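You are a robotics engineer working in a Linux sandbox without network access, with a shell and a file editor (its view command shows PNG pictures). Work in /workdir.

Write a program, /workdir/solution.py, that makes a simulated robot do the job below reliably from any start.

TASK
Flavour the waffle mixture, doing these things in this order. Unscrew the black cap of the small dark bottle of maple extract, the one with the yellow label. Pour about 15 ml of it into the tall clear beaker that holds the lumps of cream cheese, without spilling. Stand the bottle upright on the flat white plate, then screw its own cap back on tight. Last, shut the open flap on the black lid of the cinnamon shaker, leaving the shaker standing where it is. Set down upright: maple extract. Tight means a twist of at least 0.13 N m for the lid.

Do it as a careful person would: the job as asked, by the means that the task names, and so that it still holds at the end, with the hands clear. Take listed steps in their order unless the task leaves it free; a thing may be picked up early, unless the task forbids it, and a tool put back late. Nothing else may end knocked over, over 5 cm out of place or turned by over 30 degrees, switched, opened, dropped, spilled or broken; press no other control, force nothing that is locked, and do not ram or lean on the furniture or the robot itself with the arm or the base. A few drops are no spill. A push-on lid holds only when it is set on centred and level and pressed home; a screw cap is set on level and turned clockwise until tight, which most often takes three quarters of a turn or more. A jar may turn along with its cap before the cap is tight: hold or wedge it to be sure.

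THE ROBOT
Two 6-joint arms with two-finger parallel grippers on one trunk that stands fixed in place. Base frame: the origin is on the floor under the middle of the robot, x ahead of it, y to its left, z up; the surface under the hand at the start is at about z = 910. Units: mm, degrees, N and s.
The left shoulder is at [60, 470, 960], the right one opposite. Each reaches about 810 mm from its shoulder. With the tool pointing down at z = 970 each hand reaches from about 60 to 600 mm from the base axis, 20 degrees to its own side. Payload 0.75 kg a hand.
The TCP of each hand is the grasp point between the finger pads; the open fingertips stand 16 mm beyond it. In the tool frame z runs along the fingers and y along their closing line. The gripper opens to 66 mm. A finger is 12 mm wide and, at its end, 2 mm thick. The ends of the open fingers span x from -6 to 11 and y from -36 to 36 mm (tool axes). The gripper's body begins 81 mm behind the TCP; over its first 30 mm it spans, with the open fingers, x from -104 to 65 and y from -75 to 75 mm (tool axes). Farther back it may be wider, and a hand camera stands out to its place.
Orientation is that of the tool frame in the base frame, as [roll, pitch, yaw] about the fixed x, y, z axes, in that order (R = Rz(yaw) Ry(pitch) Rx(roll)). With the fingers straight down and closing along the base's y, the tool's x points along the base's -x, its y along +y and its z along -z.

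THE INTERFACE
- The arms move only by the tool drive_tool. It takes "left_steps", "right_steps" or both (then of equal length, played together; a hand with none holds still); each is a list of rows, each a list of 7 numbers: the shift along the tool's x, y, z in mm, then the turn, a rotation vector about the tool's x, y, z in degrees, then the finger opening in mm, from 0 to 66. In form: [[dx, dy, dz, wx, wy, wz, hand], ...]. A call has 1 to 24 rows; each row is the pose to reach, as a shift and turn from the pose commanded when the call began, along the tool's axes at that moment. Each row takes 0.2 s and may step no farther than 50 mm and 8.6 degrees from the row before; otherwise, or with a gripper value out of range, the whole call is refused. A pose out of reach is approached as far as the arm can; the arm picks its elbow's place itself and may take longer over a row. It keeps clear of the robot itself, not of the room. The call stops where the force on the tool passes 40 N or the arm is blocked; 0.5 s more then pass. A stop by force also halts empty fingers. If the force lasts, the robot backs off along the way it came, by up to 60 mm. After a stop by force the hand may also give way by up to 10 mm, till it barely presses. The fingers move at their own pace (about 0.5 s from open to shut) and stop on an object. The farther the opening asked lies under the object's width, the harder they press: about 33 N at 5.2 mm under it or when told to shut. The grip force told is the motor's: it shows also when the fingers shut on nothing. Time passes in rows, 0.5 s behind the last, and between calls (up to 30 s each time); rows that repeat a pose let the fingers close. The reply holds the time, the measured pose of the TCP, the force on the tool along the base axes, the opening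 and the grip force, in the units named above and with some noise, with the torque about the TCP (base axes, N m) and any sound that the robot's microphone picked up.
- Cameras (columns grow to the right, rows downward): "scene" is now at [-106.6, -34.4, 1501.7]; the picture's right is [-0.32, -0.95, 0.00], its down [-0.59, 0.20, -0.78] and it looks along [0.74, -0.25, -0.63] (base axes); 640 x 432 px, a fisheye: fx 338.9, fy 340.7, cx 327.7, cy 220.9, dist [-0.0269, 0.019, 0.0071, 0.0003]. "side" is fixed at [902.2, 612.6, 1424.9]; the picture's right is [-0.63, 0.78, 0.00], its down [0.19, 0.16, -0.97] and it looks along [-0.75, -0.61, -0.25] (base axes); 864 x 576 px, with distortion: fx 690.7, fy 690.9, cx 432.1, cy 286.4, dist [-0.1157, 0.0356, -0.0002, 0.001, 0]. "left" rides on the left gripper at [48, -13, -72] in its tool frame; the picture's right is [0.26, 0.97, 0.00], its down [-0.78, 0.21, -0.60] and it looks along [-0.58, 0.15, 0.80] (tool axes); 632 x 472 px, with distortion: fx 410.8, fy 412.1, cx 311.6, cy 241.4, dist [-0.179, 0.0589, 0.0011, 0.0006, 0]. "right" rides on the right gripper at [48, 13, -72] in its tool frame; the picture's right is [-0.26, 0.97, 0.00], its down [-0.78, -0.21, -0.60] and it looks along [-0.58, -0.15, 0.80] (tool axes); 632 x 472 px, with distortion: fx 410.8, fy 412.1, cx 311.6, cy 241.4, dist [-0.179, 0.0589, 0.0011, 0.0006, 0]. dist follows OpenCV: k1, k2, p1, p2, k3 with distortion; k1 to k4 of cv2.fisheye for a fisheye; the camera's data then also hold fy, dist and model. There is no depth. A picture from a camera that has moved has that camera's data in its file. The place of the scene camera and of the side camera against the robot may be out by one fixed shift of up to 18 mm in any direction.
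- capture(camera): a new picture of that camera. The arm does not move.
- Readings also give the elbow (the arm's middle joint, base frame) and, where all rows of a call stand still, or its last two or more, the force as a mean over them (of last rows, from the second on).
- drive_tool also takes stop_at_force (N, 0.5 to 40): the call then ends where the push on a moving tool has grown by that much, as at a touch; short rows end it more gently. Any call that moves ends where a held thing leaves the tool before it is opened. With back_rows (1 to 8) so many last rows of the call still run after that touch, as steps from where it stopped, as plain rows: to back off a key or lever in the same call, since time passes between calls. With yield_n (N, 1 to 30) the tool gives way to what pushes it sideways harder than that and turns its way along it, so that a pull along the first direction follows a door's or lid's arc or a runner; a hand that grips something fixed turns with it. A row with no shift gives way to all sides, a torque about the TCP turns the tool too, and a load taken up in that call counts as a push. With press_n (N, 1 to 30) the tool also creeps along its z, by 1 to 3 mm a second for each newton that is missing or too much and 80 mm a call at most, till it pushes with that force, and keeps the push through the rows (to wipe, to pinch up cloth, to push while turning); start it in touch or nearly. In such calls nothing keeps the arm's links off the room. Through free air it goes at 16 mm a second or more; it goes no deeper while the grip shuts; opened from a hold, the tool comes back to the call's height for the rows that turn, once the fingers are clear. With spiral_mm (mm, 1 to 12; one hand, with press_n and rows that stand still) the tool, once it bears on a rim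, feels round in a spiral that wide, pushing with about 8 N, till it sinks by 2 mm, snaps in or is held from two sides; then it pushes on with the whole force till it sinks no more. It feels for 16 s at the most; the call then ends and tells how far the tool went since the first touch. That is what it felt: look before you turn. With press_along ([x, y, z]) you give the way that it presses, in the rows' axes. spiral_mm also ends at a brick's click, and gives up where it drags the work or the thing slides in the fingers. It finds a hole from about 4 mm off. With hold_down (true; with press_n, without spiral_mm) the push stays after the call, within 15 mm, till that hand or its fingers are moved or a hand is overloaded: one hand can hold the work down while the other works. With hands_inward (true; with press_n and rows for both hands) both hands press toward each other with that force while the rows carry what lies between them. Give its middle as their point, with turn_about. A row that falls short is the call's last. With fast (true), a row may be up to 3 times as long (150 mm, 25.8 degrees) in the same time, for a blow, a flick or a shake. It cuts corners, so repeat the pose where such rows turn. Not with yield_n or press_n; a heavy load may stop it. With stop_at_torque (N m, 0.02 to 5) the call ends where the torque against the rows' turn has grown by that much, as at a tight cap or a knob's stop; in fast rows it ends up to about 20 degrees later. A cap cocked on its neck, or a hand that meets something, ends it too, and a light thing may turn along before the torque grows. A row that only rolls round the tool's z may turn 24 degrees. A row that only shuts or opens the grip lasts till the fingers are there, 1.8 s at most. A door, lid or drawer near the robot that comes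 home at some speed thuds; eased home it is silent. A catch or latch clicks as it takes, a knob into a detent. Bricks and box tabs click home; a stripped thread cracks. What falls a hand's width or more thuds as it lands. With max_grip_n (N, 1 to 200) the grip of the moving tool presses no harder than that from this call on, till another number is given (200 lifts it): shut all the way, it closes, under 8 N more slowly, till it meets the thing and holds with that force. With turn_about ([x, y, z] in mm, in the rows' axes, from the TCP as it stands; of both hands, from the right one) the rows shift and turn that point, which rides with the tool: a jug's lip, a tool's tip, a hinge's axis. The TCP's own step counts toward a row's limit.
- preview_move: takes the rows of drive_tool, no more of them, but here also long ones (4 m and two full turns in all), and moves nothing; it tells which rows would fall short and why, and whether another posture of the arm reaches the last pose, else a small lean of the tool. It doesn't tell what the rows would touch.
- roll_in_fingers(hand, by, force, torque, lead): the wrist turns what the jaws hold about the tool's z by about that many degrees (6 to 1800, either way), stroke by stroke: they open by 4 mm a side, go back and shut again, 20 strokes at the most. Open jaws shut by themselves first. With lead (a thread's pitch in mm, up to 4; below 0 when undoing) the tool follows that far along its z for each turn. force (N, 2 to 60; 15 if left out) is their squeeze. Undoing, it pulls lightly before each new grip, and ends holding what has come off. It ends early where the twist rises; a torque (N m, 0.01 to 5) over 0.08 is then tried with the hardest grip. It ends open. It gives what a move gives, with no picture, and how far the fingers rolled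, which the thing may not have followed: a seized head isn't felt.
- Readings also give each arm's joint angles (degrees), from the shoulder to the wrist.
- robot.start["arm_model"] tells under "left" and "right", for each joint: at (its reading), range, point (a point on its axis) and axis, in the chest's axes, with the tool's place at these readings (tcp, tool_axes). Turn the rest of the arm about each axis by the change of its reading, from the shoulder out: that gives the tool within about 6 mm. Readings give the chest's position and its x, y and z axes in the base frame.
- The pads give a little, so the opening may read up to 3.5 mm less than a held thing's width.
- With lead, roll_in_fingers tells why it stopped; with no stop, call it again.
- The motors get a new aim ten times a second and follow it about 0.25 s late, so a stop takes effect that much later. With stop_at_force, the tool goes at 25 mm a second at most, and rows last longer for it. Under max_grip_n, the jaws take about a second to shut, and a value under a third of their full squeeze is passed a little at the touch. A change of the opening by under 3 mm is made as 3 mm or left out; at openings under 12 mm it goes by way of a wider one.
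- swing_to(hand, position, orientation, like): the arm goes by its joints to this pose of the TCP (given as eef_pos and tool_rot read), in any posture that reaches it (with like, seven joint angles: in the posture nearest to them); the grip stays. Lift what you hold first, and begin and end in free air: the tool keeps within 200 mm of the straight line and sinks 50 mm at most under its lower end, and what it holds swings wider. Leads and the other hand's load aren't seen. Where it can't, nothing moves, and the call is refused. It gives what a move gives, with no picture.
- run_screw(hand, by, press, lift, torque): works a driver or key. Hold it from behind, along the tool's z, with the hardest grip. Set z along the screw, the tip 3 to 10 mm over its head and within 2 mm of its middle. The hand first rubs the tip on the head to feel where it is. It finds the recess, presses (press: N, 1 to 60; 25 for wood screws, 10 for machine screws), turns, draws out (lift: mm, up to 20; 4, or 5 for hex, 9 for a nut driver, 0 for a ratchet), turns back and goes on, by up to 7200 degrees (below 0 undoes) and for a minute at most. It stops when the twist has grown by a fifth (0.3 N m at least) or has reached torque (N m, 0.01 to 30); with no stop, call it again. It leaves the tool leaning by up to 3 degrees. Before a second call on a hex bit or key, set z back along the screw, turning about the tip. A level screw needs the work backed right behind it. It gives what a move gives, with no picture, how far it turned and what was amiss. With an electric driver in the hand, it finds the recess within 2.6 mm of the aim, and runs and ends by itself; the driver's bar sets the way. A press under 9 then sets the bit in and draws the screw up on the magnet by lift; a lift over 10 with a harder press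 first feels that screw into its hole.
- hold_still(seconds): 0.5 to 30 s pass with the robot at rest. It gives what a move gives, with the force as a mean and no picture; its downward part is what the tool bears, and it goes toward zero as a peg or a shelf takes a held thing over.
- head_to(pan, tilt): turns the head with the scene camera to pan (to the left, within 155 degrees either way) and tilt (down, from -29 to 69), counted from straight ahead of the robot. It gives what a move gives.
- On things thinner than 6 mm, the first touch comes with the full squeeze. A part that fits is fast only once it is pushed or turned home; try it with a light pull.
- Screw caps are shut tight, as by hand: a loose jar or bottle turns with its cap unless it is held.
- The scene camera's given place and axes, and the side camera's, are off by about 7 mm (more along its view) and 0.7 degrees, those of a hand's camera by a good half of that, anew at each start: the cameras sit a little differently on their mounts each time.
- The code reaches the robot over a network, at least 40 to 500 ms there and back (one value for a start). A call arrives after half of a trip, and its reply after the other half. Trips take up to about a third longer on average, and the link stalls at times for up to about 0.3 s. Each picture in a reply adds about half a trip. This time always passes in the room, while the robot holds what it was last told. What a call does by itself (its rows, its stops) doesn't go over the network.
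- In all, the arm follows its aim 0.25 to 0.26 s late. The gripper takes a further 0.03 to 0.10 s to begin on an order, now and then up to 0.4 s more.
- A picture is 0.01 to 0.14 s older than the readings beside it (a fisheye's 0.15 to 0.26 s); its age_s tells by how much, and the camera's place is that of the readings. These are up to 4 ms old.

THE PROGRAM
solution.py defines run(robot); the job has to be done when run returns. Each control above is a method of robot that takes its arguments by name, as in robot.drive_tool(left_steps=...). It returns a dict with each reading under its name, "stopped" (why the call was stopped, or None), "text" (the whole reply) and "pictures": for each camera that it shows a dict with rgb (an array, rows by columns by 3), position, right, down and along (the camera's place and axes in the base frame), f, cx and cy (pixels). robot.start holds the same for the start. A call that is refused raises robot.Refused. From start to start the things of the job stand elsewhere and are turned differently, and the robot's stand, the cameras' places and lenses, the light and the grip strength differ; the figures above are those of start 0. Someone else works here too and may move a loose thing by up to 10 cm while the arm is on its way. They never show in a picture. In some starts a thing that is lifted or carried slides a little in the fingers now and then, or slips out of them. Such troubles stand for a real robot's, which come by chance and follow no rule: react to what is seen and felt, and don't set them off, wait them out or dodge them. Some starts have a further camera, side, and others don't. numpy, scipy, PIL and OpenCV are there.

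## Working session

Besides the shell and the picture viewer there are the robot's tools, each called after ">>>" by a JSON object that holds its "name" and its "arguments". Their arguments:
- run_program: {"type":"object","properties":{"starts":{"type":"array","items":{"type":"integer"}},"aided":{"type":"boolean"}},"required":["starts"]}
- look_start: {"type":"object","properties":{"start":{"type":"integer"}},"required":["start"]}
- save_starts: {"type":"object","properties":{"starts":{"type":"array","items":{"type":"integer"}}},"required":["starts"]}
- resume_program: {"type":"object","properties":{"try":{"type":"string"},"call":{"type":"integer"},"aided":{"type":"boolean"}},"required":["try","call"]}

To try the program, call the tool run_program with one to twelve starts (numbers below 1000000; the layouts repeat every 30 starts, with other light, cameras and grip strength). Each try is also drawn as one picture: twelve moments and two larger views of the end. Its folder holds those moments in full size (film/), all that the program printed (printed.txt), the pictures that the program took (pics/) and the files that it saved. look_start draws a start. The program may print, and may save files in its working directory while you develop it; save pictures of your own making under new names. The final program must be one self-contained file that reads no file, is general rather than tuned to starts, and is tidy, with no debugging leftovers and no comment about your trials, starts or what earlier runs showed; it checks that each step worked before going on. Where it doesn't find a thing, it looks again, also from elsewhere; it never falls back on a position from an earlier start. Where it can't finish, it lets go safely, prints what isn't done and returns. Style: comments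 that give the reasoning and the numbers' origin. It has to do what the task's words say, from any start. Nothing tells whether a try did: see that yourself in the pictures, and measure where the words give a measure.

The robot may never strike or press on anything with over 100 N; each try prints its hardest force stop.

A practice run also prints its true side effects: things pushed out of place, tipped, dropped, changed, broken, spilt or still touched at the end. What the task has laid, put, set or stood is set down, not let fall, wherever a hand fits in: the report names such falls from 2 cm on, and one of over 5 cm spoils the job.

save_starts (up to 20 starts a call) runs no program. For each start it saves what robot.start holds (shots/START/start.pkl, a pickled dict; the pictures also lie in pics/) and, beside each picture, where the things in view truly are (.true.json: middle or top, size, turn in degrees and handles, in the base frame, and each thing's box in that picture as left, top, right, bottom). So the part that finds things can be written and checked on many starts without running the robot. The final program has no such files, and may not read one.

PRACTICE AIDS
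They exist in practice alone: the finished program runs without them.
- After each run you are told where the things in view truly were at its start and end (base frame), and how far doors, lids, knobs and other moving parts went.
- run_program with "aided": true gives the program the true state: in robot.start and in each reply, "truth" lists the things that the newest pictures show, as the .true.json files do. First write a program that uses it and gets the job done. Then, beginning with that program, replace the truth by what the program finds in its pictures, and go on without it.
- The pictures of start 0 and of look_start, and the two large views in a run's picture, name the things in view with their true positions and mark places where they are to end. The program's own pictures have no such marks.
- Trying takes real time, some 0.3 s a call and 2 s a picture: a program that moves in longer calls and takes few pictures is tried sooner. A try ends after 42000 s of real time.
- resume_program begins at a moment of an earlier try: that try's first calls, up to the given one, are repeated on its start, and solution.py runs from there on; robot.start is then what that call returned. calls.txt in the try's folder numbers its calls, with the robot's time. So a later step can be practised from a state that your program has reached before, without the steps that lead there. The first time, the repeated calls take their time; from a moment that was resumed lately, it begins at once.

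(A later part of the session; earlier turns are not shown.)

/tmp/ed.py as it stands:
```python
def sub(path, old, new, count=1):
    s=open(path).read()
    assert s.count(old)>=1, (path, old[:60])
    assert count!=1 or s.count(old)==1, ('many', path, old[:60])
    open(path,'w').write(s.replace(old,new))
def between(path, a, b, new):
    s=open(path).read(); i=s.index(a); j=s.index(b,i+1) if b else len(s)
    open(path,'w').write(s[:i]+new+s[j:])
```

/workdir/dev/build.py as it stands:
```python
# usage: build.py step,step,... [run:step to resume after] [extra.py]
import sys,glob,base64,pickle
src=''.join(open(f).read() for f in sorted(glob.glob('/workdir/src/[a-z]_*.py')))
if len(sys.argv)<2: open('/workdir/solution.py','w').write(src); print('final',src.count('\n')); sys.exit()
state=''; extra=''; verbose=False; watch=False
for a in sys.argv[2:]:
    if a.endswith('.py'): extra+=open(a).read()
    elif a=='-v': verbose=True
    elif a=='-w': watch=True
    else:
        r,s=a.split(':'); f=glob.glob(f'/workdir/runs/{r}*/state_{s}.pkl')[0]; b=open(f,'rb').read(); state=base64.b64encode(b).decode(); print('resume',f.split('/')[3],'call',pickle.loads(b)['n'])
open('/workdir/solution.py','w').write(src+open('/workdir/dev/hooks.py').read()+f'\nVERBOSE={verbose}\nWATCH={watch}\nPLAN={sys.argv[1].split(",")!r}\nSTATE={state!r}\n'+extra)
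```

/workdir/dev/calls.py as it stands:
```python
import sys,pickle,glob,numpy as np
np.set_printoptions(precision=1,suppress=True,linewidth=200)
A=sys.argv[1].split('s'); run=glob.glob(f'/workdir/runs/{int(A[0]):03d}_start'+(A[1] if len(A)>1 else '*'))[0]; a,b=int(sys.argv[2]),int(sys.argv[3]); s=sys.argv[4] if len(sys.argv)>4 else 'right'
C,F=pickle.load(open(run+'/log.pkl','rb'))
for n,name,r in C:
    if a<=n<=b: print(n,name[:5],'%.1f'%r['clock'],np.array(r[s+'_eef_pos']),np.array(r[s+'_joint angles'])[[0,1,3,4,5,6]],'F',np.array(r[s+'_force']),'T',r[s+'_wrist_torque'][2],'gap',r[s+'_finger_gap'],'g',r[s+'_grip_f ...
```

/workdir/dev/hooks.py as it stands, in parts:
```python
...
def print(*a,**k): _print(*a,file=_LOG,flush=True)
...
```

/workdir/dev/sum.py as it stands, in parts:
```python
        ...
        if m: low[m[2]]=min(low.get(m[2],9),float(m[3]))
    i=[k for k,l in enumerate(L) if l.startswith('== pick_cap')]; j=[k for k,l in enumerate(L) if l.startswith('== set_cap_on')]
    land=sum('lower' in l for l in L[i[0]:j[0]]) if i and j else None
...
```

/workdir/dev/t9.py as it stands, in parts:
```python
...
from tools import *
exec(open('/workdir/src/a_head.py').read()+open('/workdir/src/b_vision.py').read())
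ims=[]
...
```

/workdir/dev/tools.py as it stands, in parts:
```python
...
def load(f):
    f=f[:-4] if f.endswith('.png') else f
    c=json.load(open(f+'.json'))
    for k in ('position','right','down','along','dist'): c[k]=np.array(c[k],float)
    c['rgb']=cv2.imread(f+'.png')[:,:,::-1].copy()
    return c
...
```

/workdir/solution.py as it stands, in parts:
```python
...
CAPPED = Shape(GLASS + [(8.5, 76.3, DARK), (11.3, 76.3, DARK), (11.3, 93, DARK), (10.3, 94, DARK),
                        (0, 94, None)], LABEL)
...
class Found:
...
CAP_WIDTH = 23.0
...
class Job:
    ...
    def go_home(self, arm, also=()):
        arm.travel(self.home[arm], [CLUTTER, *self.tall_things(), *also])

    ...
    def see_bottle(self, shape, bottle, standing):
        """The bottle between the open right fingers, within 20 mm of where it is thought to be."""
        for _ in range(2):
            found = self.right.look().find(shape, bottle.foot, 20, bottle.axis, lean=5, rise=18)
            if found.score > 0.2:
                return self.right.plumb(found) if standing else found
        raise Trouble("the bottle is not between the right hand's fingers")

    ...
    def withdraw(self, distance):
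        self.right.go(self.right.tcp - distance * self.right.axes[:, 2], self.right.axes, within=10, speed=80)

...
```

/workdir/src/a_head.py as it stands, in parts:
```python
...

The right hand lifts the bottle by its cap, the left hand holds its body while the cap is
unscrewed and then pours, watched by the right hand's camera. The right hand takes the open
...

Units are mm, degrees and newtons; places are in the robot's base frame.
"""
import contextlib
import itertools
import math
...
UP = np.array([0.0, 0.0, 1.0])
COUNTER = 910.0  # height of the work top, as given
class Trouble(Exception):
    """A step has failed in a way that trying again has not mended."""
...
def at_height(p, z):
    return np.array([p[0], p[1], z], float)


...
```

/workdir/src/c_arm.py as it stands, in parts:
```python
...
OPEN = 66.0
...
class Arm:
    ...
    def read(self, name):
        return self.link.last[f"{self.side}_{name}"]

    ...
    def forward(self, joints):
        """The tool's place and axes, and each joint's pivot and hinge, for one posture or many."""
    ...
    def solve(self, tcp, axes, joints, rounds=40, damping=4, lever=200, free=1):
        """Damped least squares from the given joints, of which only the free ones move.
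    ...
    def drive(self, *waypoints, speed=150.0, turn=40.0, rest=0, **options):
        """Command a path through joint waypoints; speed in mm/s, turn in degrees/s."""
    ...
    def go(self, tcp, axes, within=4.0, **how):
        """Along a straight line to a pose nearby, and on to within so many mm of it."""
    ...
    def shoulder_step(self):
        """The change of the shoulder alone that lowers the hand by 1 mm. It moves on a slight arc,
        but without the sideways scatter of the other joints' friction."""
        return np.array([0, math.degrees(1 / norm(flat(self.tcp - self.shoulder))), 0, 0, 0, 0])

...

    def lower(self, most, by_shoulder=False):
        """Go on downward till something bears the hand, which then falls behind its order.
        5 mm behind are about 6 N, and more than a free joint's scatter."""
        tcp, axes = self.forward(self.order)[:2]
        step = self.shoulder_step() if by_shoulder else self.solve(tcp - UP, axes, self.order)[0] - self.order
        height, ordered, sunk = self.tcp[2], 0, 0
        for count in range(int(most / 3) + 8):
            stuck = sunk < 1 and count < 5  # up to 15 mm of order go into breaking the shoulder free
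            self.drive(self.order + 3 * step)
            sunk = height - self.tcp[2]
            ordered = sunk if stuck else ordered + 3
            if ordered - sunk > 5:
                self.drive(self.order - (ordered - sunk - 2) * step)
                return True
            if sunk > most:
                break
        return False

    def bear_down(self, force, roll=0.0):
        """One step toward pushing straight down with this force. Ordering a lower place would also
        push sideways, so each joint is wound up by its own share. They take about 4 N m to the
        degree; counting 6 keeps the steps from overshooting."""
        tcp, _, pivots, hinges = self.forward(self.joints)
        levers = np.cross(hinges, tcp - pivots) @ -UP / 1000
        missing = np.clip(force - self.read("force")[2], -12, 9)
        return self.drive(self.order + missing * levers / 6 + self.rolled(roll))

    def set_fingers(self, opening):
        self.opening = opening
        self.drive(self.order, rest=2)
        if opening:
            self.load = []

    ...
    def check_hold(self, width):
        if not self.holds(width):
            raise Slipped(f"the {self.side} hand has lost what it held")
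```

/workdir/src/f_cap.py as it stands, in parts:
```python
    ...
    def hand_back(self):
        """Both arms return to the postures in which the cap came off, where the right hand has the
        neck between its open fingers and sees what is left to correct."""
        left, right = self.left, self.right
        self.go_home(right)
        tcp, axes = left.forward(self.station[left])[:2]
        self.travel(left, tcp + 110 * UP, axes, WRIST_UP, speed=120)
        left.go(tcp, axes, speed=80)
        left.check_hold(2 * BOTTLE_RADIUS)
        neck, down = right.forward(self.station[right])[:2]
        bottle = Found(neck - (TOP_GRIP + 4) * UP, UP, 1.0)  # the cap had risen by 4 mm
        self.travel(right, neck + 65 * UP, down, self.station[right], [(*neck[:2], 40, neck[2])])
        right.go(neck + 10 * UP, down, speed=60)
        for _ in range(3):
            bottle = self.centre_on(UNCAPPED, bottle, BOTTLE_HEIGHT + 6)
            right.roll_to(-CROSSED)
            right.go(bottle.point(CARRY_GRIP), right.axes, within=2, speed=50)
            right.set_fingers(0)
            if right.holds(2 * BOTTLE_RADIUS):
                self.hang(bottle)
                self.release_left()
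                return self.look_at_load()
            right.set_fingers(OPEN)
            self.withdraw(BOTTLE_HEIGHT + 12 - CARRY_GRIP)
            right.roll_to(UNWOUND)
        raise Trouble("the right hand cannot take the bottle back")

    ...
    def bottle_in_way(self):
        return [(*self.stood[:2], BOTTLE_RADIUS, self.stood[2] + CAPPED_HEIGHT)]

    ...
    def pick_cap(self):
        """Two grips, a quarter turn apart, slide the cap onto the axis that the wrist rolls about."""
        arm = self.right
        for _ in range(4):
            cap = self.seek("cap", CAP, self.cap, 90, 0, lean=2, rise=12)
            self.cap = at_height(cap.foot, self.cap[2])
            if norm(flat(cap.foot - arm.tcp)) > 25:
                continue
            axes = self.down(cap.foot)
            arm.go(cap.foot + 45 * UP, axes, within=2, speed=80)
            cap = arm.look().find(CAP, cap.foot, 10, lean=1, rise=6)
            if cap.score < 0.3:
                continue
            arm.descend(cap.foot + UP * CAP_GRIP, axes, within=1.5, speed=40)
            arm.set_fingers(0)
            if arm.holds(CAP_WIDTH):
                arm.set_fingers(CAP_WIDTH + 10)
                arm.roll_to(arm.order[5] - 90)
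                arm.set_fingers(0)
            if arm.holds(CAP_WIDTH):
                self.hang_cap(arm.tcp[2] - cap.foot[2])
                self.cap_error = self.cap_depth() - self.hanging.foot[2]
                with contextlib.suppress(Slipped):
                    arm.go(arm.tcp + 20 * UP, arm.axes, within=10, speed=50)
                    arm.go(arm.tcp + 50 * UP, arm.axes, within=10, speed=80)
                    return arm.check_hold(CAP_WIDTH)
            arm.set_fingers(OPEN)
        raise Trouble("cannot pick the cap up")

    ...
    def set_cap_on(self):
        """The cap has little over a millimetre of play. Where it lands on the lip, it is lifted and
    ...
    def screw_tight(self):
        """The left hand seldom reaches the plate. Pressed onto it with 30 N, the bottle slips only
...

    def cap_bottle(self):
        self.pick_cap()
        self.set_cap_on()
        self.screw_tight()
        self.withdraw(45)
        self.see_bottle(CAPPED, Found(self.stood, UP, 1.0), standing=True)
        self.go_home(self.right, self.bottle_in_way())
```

```bash
cd /workdir && python3 dev/calls.py 46s8 102 113;  python3 dev/calls.py 46s8 141 154; python3 dev/calls.py 46s46 143 146; python3 dev/calls.py 46s46 90 104; python3 dev/calls.py 46s46 25 39
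```

```text
103 drive 180.5 [ 382.7 -364.5  952.5] [ 15.3  -1.  112.4   5.2  67.   -0.5] F [ 0.6 -0.8  6.3] T 0.09 gap 21.6 g 32.9
104 drive 181.3 [ 382.1 -362.   952.9] [ 15.7  -1.1 112.5   5.2  67.   -0.2] F [13.2  2.2 -0.5] T 0.06 gap 21.6 g 33.0
105 drive 182.1 [ 381.2 -361.5  951.3] [ 15.8  -1.2 112.8   5.2  66.6  -0.1] F [14.2  3.   1. ] T 0.1 gap 21.6 g 33.1
106 drive 182.8 [ 381.1 -361.6  950.1] [ 15.8  -1.2 113.1   5.2  66.2  -0.1] F [13.   2.8  2.1] T 0.07 gap 21.6 g 33.3
107 drive 183.7 [ 381.1 -361.7  947.9] [ 15.8  -1.2 113.6   5.2  65.5  -0.1] F [11.3  2.9  2.9] T 0.08 gap 21.6 g 33.6
108 drive 184.4 [ 380.2 -361.7  945.4] [ 15.9  -1.2 114.1   5.2  64.8   0. ] F [10.9  1.8  2.1] T 0.05 gap 21.6 g 33.3
109 drive 185.2 [ 380.1 -361.5  944. ] [ 16.   -1.2 114.4   5.2  64.4   0. ] F [9.  2.  3.1] T 0.05 gap 21.6 g 32.4
110 drive 186.0 [ 380.5 -361.4  942. ] [ 16.   -1.2 114.8   5.2  63.7   0. ] F [7.5 1.4 4. ] T 0.02 gap 21.6 g 33.4
111 drive 186.8 [ 380.1 -361.5  942. ] [ 16.   -1.2 114.8   5.2  63.8   0. ] F [ 0.6 -0.9 -4. ] T -0.04 gap 21.6 g 33.1
112 drive 188.4 [ 378.9 -361.8  942.2] [ 16.   -1.2 114.8   5.1  64.1   0. ] F [ 4.8 -0.3 -1.6] T -0.01 gap 66.0 g 0.0
113 drive 190.4 [ 378.4 -361.1 1037.9] [ 15.9  -6.2 101.6   5.1  81.6   0.3] F [ 1.7  2.3 -7.6] T -0.06 gap 66.0 g 0.0
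143 drive 239.7 [ 336.7 -170.4  989. ] [44.5  8.9 92.5  5.8 76.4 -0.6] F [ 1.3 -0.3  4.4] T 0.04 gap 38.2 g 33.0
144 drive 240.5 [ 336.9 -169.9  984.6] [44.6  9.1 93.   5.8 75.6 -0.6] F [0.8 0.2 5.6] T 0.03 gap 38.2 g 32.6
145 drive 241.3 [ 336.6 -170.2  982.2] [44.6  9.2 93.4  5.8 75.1 -0.6] F [1.3 0.  4.8] T 0.07 gap 38.2 g 32.6
146 drive 242.1 [ 336.9 -169.6  978.5] [44.6  9.5 93.9  5.8 74.5 -0.6] F [0.9 0.  5.8] T -0.02 gap 38.2 g 32.3
147 drive 242.9 [ 336.8 -170.   975.6] [44.6  9.5 94.3  5.8 73.9 -0.6] F [2.2 0.8 6.3] T 0.01 gap 38.2 g 32.8
148 drive 243.7 [ 336.6 -170.2  971.9] [44.6  9.6 95.   5.8 73.1 -0.3] F [2.1 1.7 6.2] T 0.07 gap 38.2 g 32.4
149 drive 244.5 [ 336.3 -170.4  969.8] [44.6  9.6 95.4  5.8 72.6 -0.3] F [1.8 1.5 4.3] T 0.04 gap 38.2 g 32.3
150 drive 245.2 [ 336.3 -170.7  967.3] [44.6  9.6 95.8  5.8 72.1 -0.3] F [ 1.8  0.1 10. ] T 0.02 gap 38.2 g 32.3
151 drive 246.0 [ 336.8 -170.3  966.9] [44.6  9.6 95.9  5.7 71.8 -0.3] F [ 5.2  5.6 15.2] T 0.05 gap 38.2 g 32.9
152 drive 246.8 [ 337.  -170.2  966.7] [44.6  9.5 96.1  5.7 71.5 -0.3] F [ 4.9  6.7 19.8] T 0.03 gap 38.2 g 32.6
153 drive 247.6 [ 336.9 -170.3  966.7] [44.6  9.5 96.1  5.7 71.5 -0.3] F [-5.  -5.4  5.8] T -0.04 gap 38.2 g 32.8
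154 drive 249.0 [ 336.8 -170.4  964.9] [44.6  9.7 96.1  5.7 71.5 -0.3] F [-2.1 -2.   3.1] T -0.02 gap 66.0 g 0.0
143 drive 233.7 [ 409.7 -221.  1047.4] [37.  14.9 72.7 -3.3 93.9 -0.2] F [-16.7 -12.1 -11.6] T 0.07 gap 38.1 g 33.1
146 drive 237.6 [ 405.9 -225.7  987.7] [36.9 14.  85.5 -3.6 81.4  0.8] F [17.8 12.4  2.8] T -0.04 gap 38.1 g 33.0
90 drive 157.2 [ 440.6 -499.9  957. ] [ -3.5   6.6 101.8  -2.1  70.6   0.2] F [ 1.8 -1.2  7.4] T 0.05 gap 21.3 g 33.1
91 drive 158.2 [ 441.5 -500.   953.3] [ -3.5   6.9 102.1  -2.1  70.    0.3] F [ 2.7 -0.7  7.9] T -0.04 gap 21.3 g 33.2
92 drive 159.1 [ 441.  -499.8  951.2] [ -3.4   7.  102.4  -2.1  69.6   0.3] F [ 2.8 -0.8  7.6] T -0.03 gap 21.3 g 32.9
93 drive 160.0 [ 440.9 -499.7  947.5] [ -3.4   7.4 102.7  -2.1  69.2   0. ] F [2.9 0.  6.9] T -0.05 gap 21.3 g 33.0
94 drive 160.9 [ 440.8 -499.6  944.4] [ -3.4   7.5 103.1  -2.1  68.6   0. ] F [2.8 0.5 7.5] T -0.05 gap 21.3 g 32.5
95 drive 161.8 [ 440.7 -499.8  941.3] [ -3.4   7.7 103.5  -2.1  68.    0. ] F [ 3.2 -0.3  7.5] T -0.06 gap 21.3 g 33.5
96 drive 162.9 [ 440.2 -499.5  938.2] [ -3.4   7.9 103.9  -2.1  67.5   0. ] F [ 4.1 -0.7  7. ] T -0.04 gap 21.3 g 33.1
97 drive 163.8 [ 439.9 -499.5  934.3] [ -3.4   8.  104.4  -2.1  66.7   0. ] F [3.2 0.1 8.1] T -0.04 gap 21.3 g 33.4
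98 drive 164.8 [ 440.9 -499.5  931.5] [ -3.4   8.4 104.5  -2.1  66.2   0. ] F [ 3.2 -0.3  7.6] T -0.06 gap 21.3 g 32.8
99 drive 165.7 [ 440.9 -499.6  929.4] [ -3.4   8.6 104.8  -2.1  65.9   0. ] F [ 3.8 -0.2  7.5] T -0.01 gap 21.3 g 32.6
100 drive 166.6 [ 440.8 -499.7  927.5] [ -3.4   8.7 105.   -2.1  65.4   0. ] F [ 4.3 -1.1 12.8] T -0.07 gap 21.3 g 32.5
101 drive 167.5 [ 441.  -499.8  927.4] [ -3.4   8.6 105.2  -2.1  65.1   0. ] F [ 9.6  0.1 19.5] T -0.13 gap 21.3 g 33.0
102 drive 168.4 [ 441.2 -499.9  927.3] [ -3.4   8.5 105.4  -2.2  64.8   0. ] F [ 6.5  0.2 23.1] T -0.11 gap 21.3 g 32.8
103 drive 169.3 [ 441.1 -499.8  927.4] [ -3.4   8.4 105.4  -2.2  64.7   0. ] F [-0.5  1.3 10. ] T -0.05 gap 21.3 g 33.2
104 drive 171.0 [ 441.8 -488.2  927.2] [ -2.3   8.4 105.4  -0.8  64.8   0.2] F [-0.8  9.5  9.8] T -0.05 gap 64.5 g 0.0
25 drive 51.0 [ 438.1 -501.6  980.4] [ -3.1  -3.2 110.6  -3.7  58.    0.5] F [2.7 0.4 6.8] T 0.02 gap 38.6 g 33.2
26 drive 52.0 [ 438.5 -500.6  976.3] [ -3.   -3.  111.1  -3.7  57.3   0.8] F [ 1.2 -1.3  6.7] T -0.02 gap 38.6 g 32.9
27 drive 52.9 [ 437.9 -500.5  973.6] [ -3.   -3.  111.6  -3.7  56.7   0.8] F [ 2.8 -0.7  6.4] T -0.01 gap 38.6 g 32.7
28 drive 53.8 [ 437.5 -500.7  970.4] [ -3.   -2.8 112.1  -3.7  56.1   0.8] F [2.1 1.3 6.6] T -0.01 gap 38.6 g 32.8
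29 drive 54.7 [ 436.6 -500.3  967.1] [ -3.   -2.8 112.7  -3.7  55.5   0.8] F [ 3.1 -1.   6.9] T -0.04 gap 38.6 g 32.5
30 drive 55.6 [ 436.6 -500.5  965. ] [ -3.   -2.6 113.   -3.7  55.    0.8] F [1.8 0.  6.9] T -0.07 gap 38.6 g 33.0
31 drive 56.5 [ 437.1 -500.4  962.2] [ -3.   -2.4 113.3  -3.7  54.5   0.8] F [3.3 0.  6.1] T 0.01 gap 38.6 g 33.1
32 drive 57.4 [ 437.2 -500.5  959.6] [ -3.   -2.1 113.6  -3.8  53.9   0.9] F [ 2.4 -0.6  7.1] T -0.04 gap 38.6 g 32.9
33 drive 58.4 [ 437.2 -500.2  955.4] [ -3.   -1.8 114.   -3.8  53.2   1.1] F [ 3.2 -0.4  6.7] T -0.02 gap 38.6 g 32.1
34 drive 59.3 [ 437.  -500.4  952.6] [ -3.   -1.7 114.5  -3.8  52.4   0.9] F [ 2.4 -0.6  8.5] T -0.05 gap 38.6 g 32.8
35 drive 60.2 [ 437.9 -500.1  952.5] [ -3.   -1.7 114.7  -3.9  52.    0.9] F [ 5.9 -1.5 14. ] T -0.1 gap 38.6 g 33.3
36 drive 61.1 [ 438.8 -500.4  952.1] [ -3.   -1.8 114.8  -3.9  51.5   0.9] F [ 7.3 -1.5 18.4] T -0.06 gap 38.6 g 32.6
37 drive 62.0 [ 439.1 -500.3  951.9] [ -3.   -2.  115.2  -3.9  50.8   1. ] F [ 5.6 -1.4 22.2] T -0.04 gap 38.6 g 33.2
38 drive 62.9 [ 438.9 -500.3  952.1] [ -3.   -2.1 115.2  -3.9  50.8   0.9] F [0.2 0.  7.8] T 0.04 gap 38.6 g 32.9
39 drive 64.4 [ 436.4 -500.   948.8] [ -3.   -1.6 115.3  -3.9  51.5   0.9] F [-2.4  0.4  3.1] T 0.08 gap 65.6 g 0.1
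```

```bash
cd /workdir && cat > dev/lowers.py <<'E'
import sys,pickle,glob,re,numpy as np
np.set_printoptions(precision=1,suppress=True,linewidth=200)
rows=[]
for n in range(int(sys.argv[1]),int(sys.argv[2])+1):
  for run in sorted(glob.glob(f'/workdir/runs/{n:03d}_start*')):
    try: C,F=pickle.load(open(run+'/log.pkl','rb'))
    except Exception: continue
    C={c[0]:c[2] for c in C}; L=open(run+'/log.txt').read().split('\n')
    for i,l in enumerate(L):
        m=re.match(r'\s+lower (\d+) True',l)
        if not m: continue
        k=int(m[1]); step=next((x.split()[1] for x in L[i:] if x.startswith('==')),'?')
        s='left' if step=='shut_flap' else 'right'
        try: z=[C[j][s+'_eef_pos'][2] for j in range(k-4,k)]; f=[C[j][s+'_force'][2] for j in range(k-4,k)]
        except KeyError: continue
        rows.append((step,z[1]-z[3],f[-1],run[-10:],k,-np.diff(z),np.array(f)))
for st in sorted({r[0] for r in rows}):
    R=[r for r in rows if r[0]==st]; print(st,len(R),'two-step sink pct',np.percentile([r[1] for r in R],[0,50,90,100]),'force',np.percentile([r[2] for r in R],[0,10,50,100]))
    for r in R:
        if r[1]>1.5: print('    ',r[3],r[4],r[5],r[6])
E
python3 dev/lowers.py 40 46
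```

```text
deep 4 two-step sink pct [0.4 0.6 0.7 0.8] force [18.4 18.5 19.6 21. ]
fetch_bottle 16 two-step sink pct [0.  0.5 0.7 2.5] force [10.8 11.2 16.1 22.2]
     046_start0 75 [2.4 2.3 0.2] [ 6.   6.3 11.5 18.4]
park_cap 20 two-step sink pct [0.  0.4 1.7 3.4] force [ 4.  18.4 20.1 26.4]
     43_start17 57 [3.2 1.4 0.5] [ 6.7  6.9 10.7 18.9]
     43_start18 65 [2.  1.5 0.2] [ 6.2  6.2 14.5 18.6]
     046_start8 111 [2.5 1.4 2. ] [2.9 2.1 3.1 4. ]
set_cap_on 43 two-step sink pct [-0.3  0.3  1.4  2.5] force [-2.6  4.3  7.6 20.4]
     043_start1 177 [3.2 2.4 0.1] [4.  2.2 1.4 7. ]
     43_start18 174 [3.3 1.6 0.2] [4.6 3.1 8.1 7.4]
     43_start19 189 [0.2 2.3 0.1] [-3.3  7.   2.8  3.4]
     46_start19 235 [1.4 2.  0.1] [-6.6 -0.2 -4.  -1.2]
shut_flap 13 two-step sink pct [0.2 1.3 3.8 4. ] force [ 6.5  7.1  8.3 12.1]
     43_start18 240 [2.4 2.9 1.1] [4.7 5.8 5.3 6.5]
     043_start2 290 [2.1 2.9 0.2] [5.5 5.4 7.4 9.2]
     043_start8 262 [2.9 3.1 0.9] [5.9 4.8 5.6 7.2]
stand_on_plate 20 two-step sink pct [0.  0.7 3.2 4.1] force [ 3.9  7.6 19.6 23.7]
     42_start12 139 [2.8 2.2 1.6] [3.  4.4 3.9 7.5]
     042_start7 99 [ 3.5  2.3 -0. ] [ 5.7  6.2  8.8 17.5]
     043_start3 139 [3.2 1.3 0.5] [ 6.3  5.1  6.6 16.8]
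     046_start0 190 [2.6 2.9 0.2] [ 7.1  5.7  6.1 17.6]
     46_start19 155 [ 2.5  1.7 -0. ] [3.6 3.1 5.9 7.6]
     46_start46 153 [0.7 2.1 2. ] [2.2 3.5 3.7 3.9]
```

```bash
cd /workdir && cat > dev/lowers2.py <<'E'
import sys,pickle,glob,re,numpy as np
np.set_printoptions(precision=1,suppress=True,linewidth=200)
tot=0
for n in range(int(sys.argv[1]),int(sys.argv[2])+1):
  for run in sorted(glob.glob(f'/workdir/runs/{n:03d}_start*')):
    try: C,F=pickle.load(open(run+'/log.pkl','rb'))
    except Exception: continue
    C={c[0]:c[2] for c in C}; L=open(run+'/log.txt').read().split('\n')
    for i,l in enumerate(L):
        m=re.match(r'\s+lower (\d+) True \[(.*?)\] by \[(.*?)\]',l)
        if not m: continue
        k=int(m[1]); step=next((x.split()[1] for x in L[i:] if x.startswith('==')),'?')
        s='left' if step=='shut_flap' else 'right'; by=float(m[3].split()[2])
        z=lambda j:C[j][s+'_eef_pos'][2]
        cand=[j for j in range(k-1,k-30,-1) if all(x in C for x in range(j,k))]
        j=min(cand,key=lambda j:abs(z(k)-z(j)-by)+0.02*(k-j))
        Z=np.array([z(x) for x in range(j,k)]); tot+=1
        for c in range(2,len(Z)-2):
            if Z[0]-Z[c]>1 and Z[c-2]-Z[c]<1.2 and Z[c]-Z[-1]>2: print(run[-10:],step,k,'early at',c,-np.diff(Z)); break
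print(tot)
E
python3 dev/lowers2.py 33 46
```

```text
43_start15 shut_flap 273 early at 3 [ 0.7 -1.   1.5  3.3  1.9  2.4  3.3  0.7  0.2]
043_start2 set_cap_on 222 early at 7 [  2.2  -3.4   0.4   3.2   3.9   0.3   0.1  -0.4  -0.  -15.3   0.6   1.6   7.4   2.4  -2.5   0.3   2.1   3.5   3.1   2.3   4.1   1.5   0.1  -0. ]Traceback (most recent call last):
  File "/workdir/dev/lowers2.py", line 16, in <module>
    j=min(cand,key=lambda j:abs(z(k)-z(j)-by)+0.02*(k-j))
  File "/workdir/dev/lowers2.py", line 16, in <lambda>
    j=min(cand,key=lambda j:abs(z(k)-z(j)-by)+0.02*(k-j))
                                ~^^^
  File "/workdir/dev/lowers2.py", line 14, in <lambda>
    z=lambda j:C[j][s+'_eef_pos'][2]
               ~^^^
KeyError: 84
```

```bash
cd /workdir && python3 - <<'E'
exec(open('/tmp/ed.py').read())
between('src/c_arm.py','    def lower(self, most','    def bear_down','''    def lower(self, most, by_shoulder=False):
        """Go on downward till something bears the hand, which then stays put and falls behind its
        order. 5 mm behind are about 6 N, and more than a free joint's scatter."""
        tcp, axes = self.forward(self.order)[:2]
        step = self.shoulder_step() if by_shoulder else self.solve(tcp - UP, axes, self.order)[0] - self.order
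        height, ordered, sunk = self.tcp[2], 0, [0]
        for count in range(int(most / 3) + 12):
            stuck = sunk[-1] < 1 and count < 5  # up to 15 mm of order go into breaking the shoulder free
            self.drive(self.order + 3 * step)
            sunk.append(height - self.tcp[2])
            ordered = sunk[-1] if stuck else ordered + 3
            if ordered - sunk[-1] > 5 and sunk[-1] - sunk[-3] < 1.5:
                self.drive(self.order - min(ordered - sunk[-1] - 2, 6) * step)
                return True
            if sunk[-1] > most:
                break
        return False

''')
between('src/f_cap.py','    def cap_bottle(self):',None,'''    def fetch_cap(self):
        for _ in range(3):
            try:
                self.pick_cap()
                return self.set_cap_on()
            except Slipped:  # it will lie under the place where the hand stopped
                self.cap = at_height(self.right.tcp, COUNTER)
                self.right.set_fingers(OPEN)
        raise Trouble("the cap keeps slipping from the fingers")

    def cap_bottle(self):
        self.fetch_cap()
        self.screw_tight()
        self.withdraw(45)
        self.see_bottle(CAPPED, Found(self.stood, UP, 1.0), standing=True)
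        self.go_home(self.right, self.bottle_in_way())
''')
sub('src/f_cap.py','''                with contextlib.suppress(Slipped):
                    arm.go(arm.tcp + 20 * UP, arm.axes, within=10, speed=50)
                    arm.go(arm.tcp + 50 * UP, arm.axes, within=10, speed=80)
                    return arm.check_hold(CAP_WIDTH)
''','''                arm.go(arm.tcp + 20 * UP, arm.axes, within=10, speed=50)
                arm.go(arm.tcp + 50 * UP, arm.axes, within=10, speed=80)
                return arm.check_hold(CAP_WIDTH)
''')
sub('src/a_head.py','import contextlib\n','')
between('src/a_head.py','The right hand lifts','Units are','''The right hand lifts the bottle and brings it to the left one, which holds it while the cap is
unscrewed and then pours, watched by the right hand's camera. The right hand takes the open
bottle back, stands it on the plate and screws the cap on. The left hand shuts the shaker's flap.

''')
sub('src/e_pour.py','  # the cap had risen by 4 mm',"  # an unscrewed cap stands 4 mm higher")
E
python3 dev/build.py fetch_bottle,hand_to_left,unscrew,park_cap,pour,stand_on_plate,fetch_cap,screw_tight,finish,shut_flap dev/x4.py && python3 -c "import ast;ast.parse(open('solution.py').read())" && sed -i "s/l.startswith('== pick_cap')/l.startswith(('== pick_cap','== stand_on'))/; s/l.startswith('== set_cap_on')/l.startswith(('== set_cap_on','== fetch_cap'))/" dev/sum.py
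```

```text
Traceback (most recent call last):
  File "<stdin>", line 52, in <module>
  File "<string>", line 3, in sub
AssertionError: ('src/e_pour.py', '  # the cap had risen by 4 mm')
```

```bash
cd /workdir && python3 - <<'E'
exec(open('/tmp/ed.py').read())
sub('src/f_cap.py','  # the cap had risen by 4 mm',"  # an unscrewed cap stands 4 mm higher")
E
python3 dev/build.py fetch_bottle,hand_to_left,unscrew,park_cap,pour,stand_on_plate,fetch_cap,screw_tight,finish,shut_flap dev/x4.py && python3 -c "import ast;ast.parse(open('solution.py').read())" && grep -n "def fetch_cap\|sunk\[-3\]\|contextlib" solution.py
```

```text
735:            if ordered - sunk[-1] > 5 and sunk[-1] - sunk[-3] < 1.5:
1399:    def fetch_cap(self):
```

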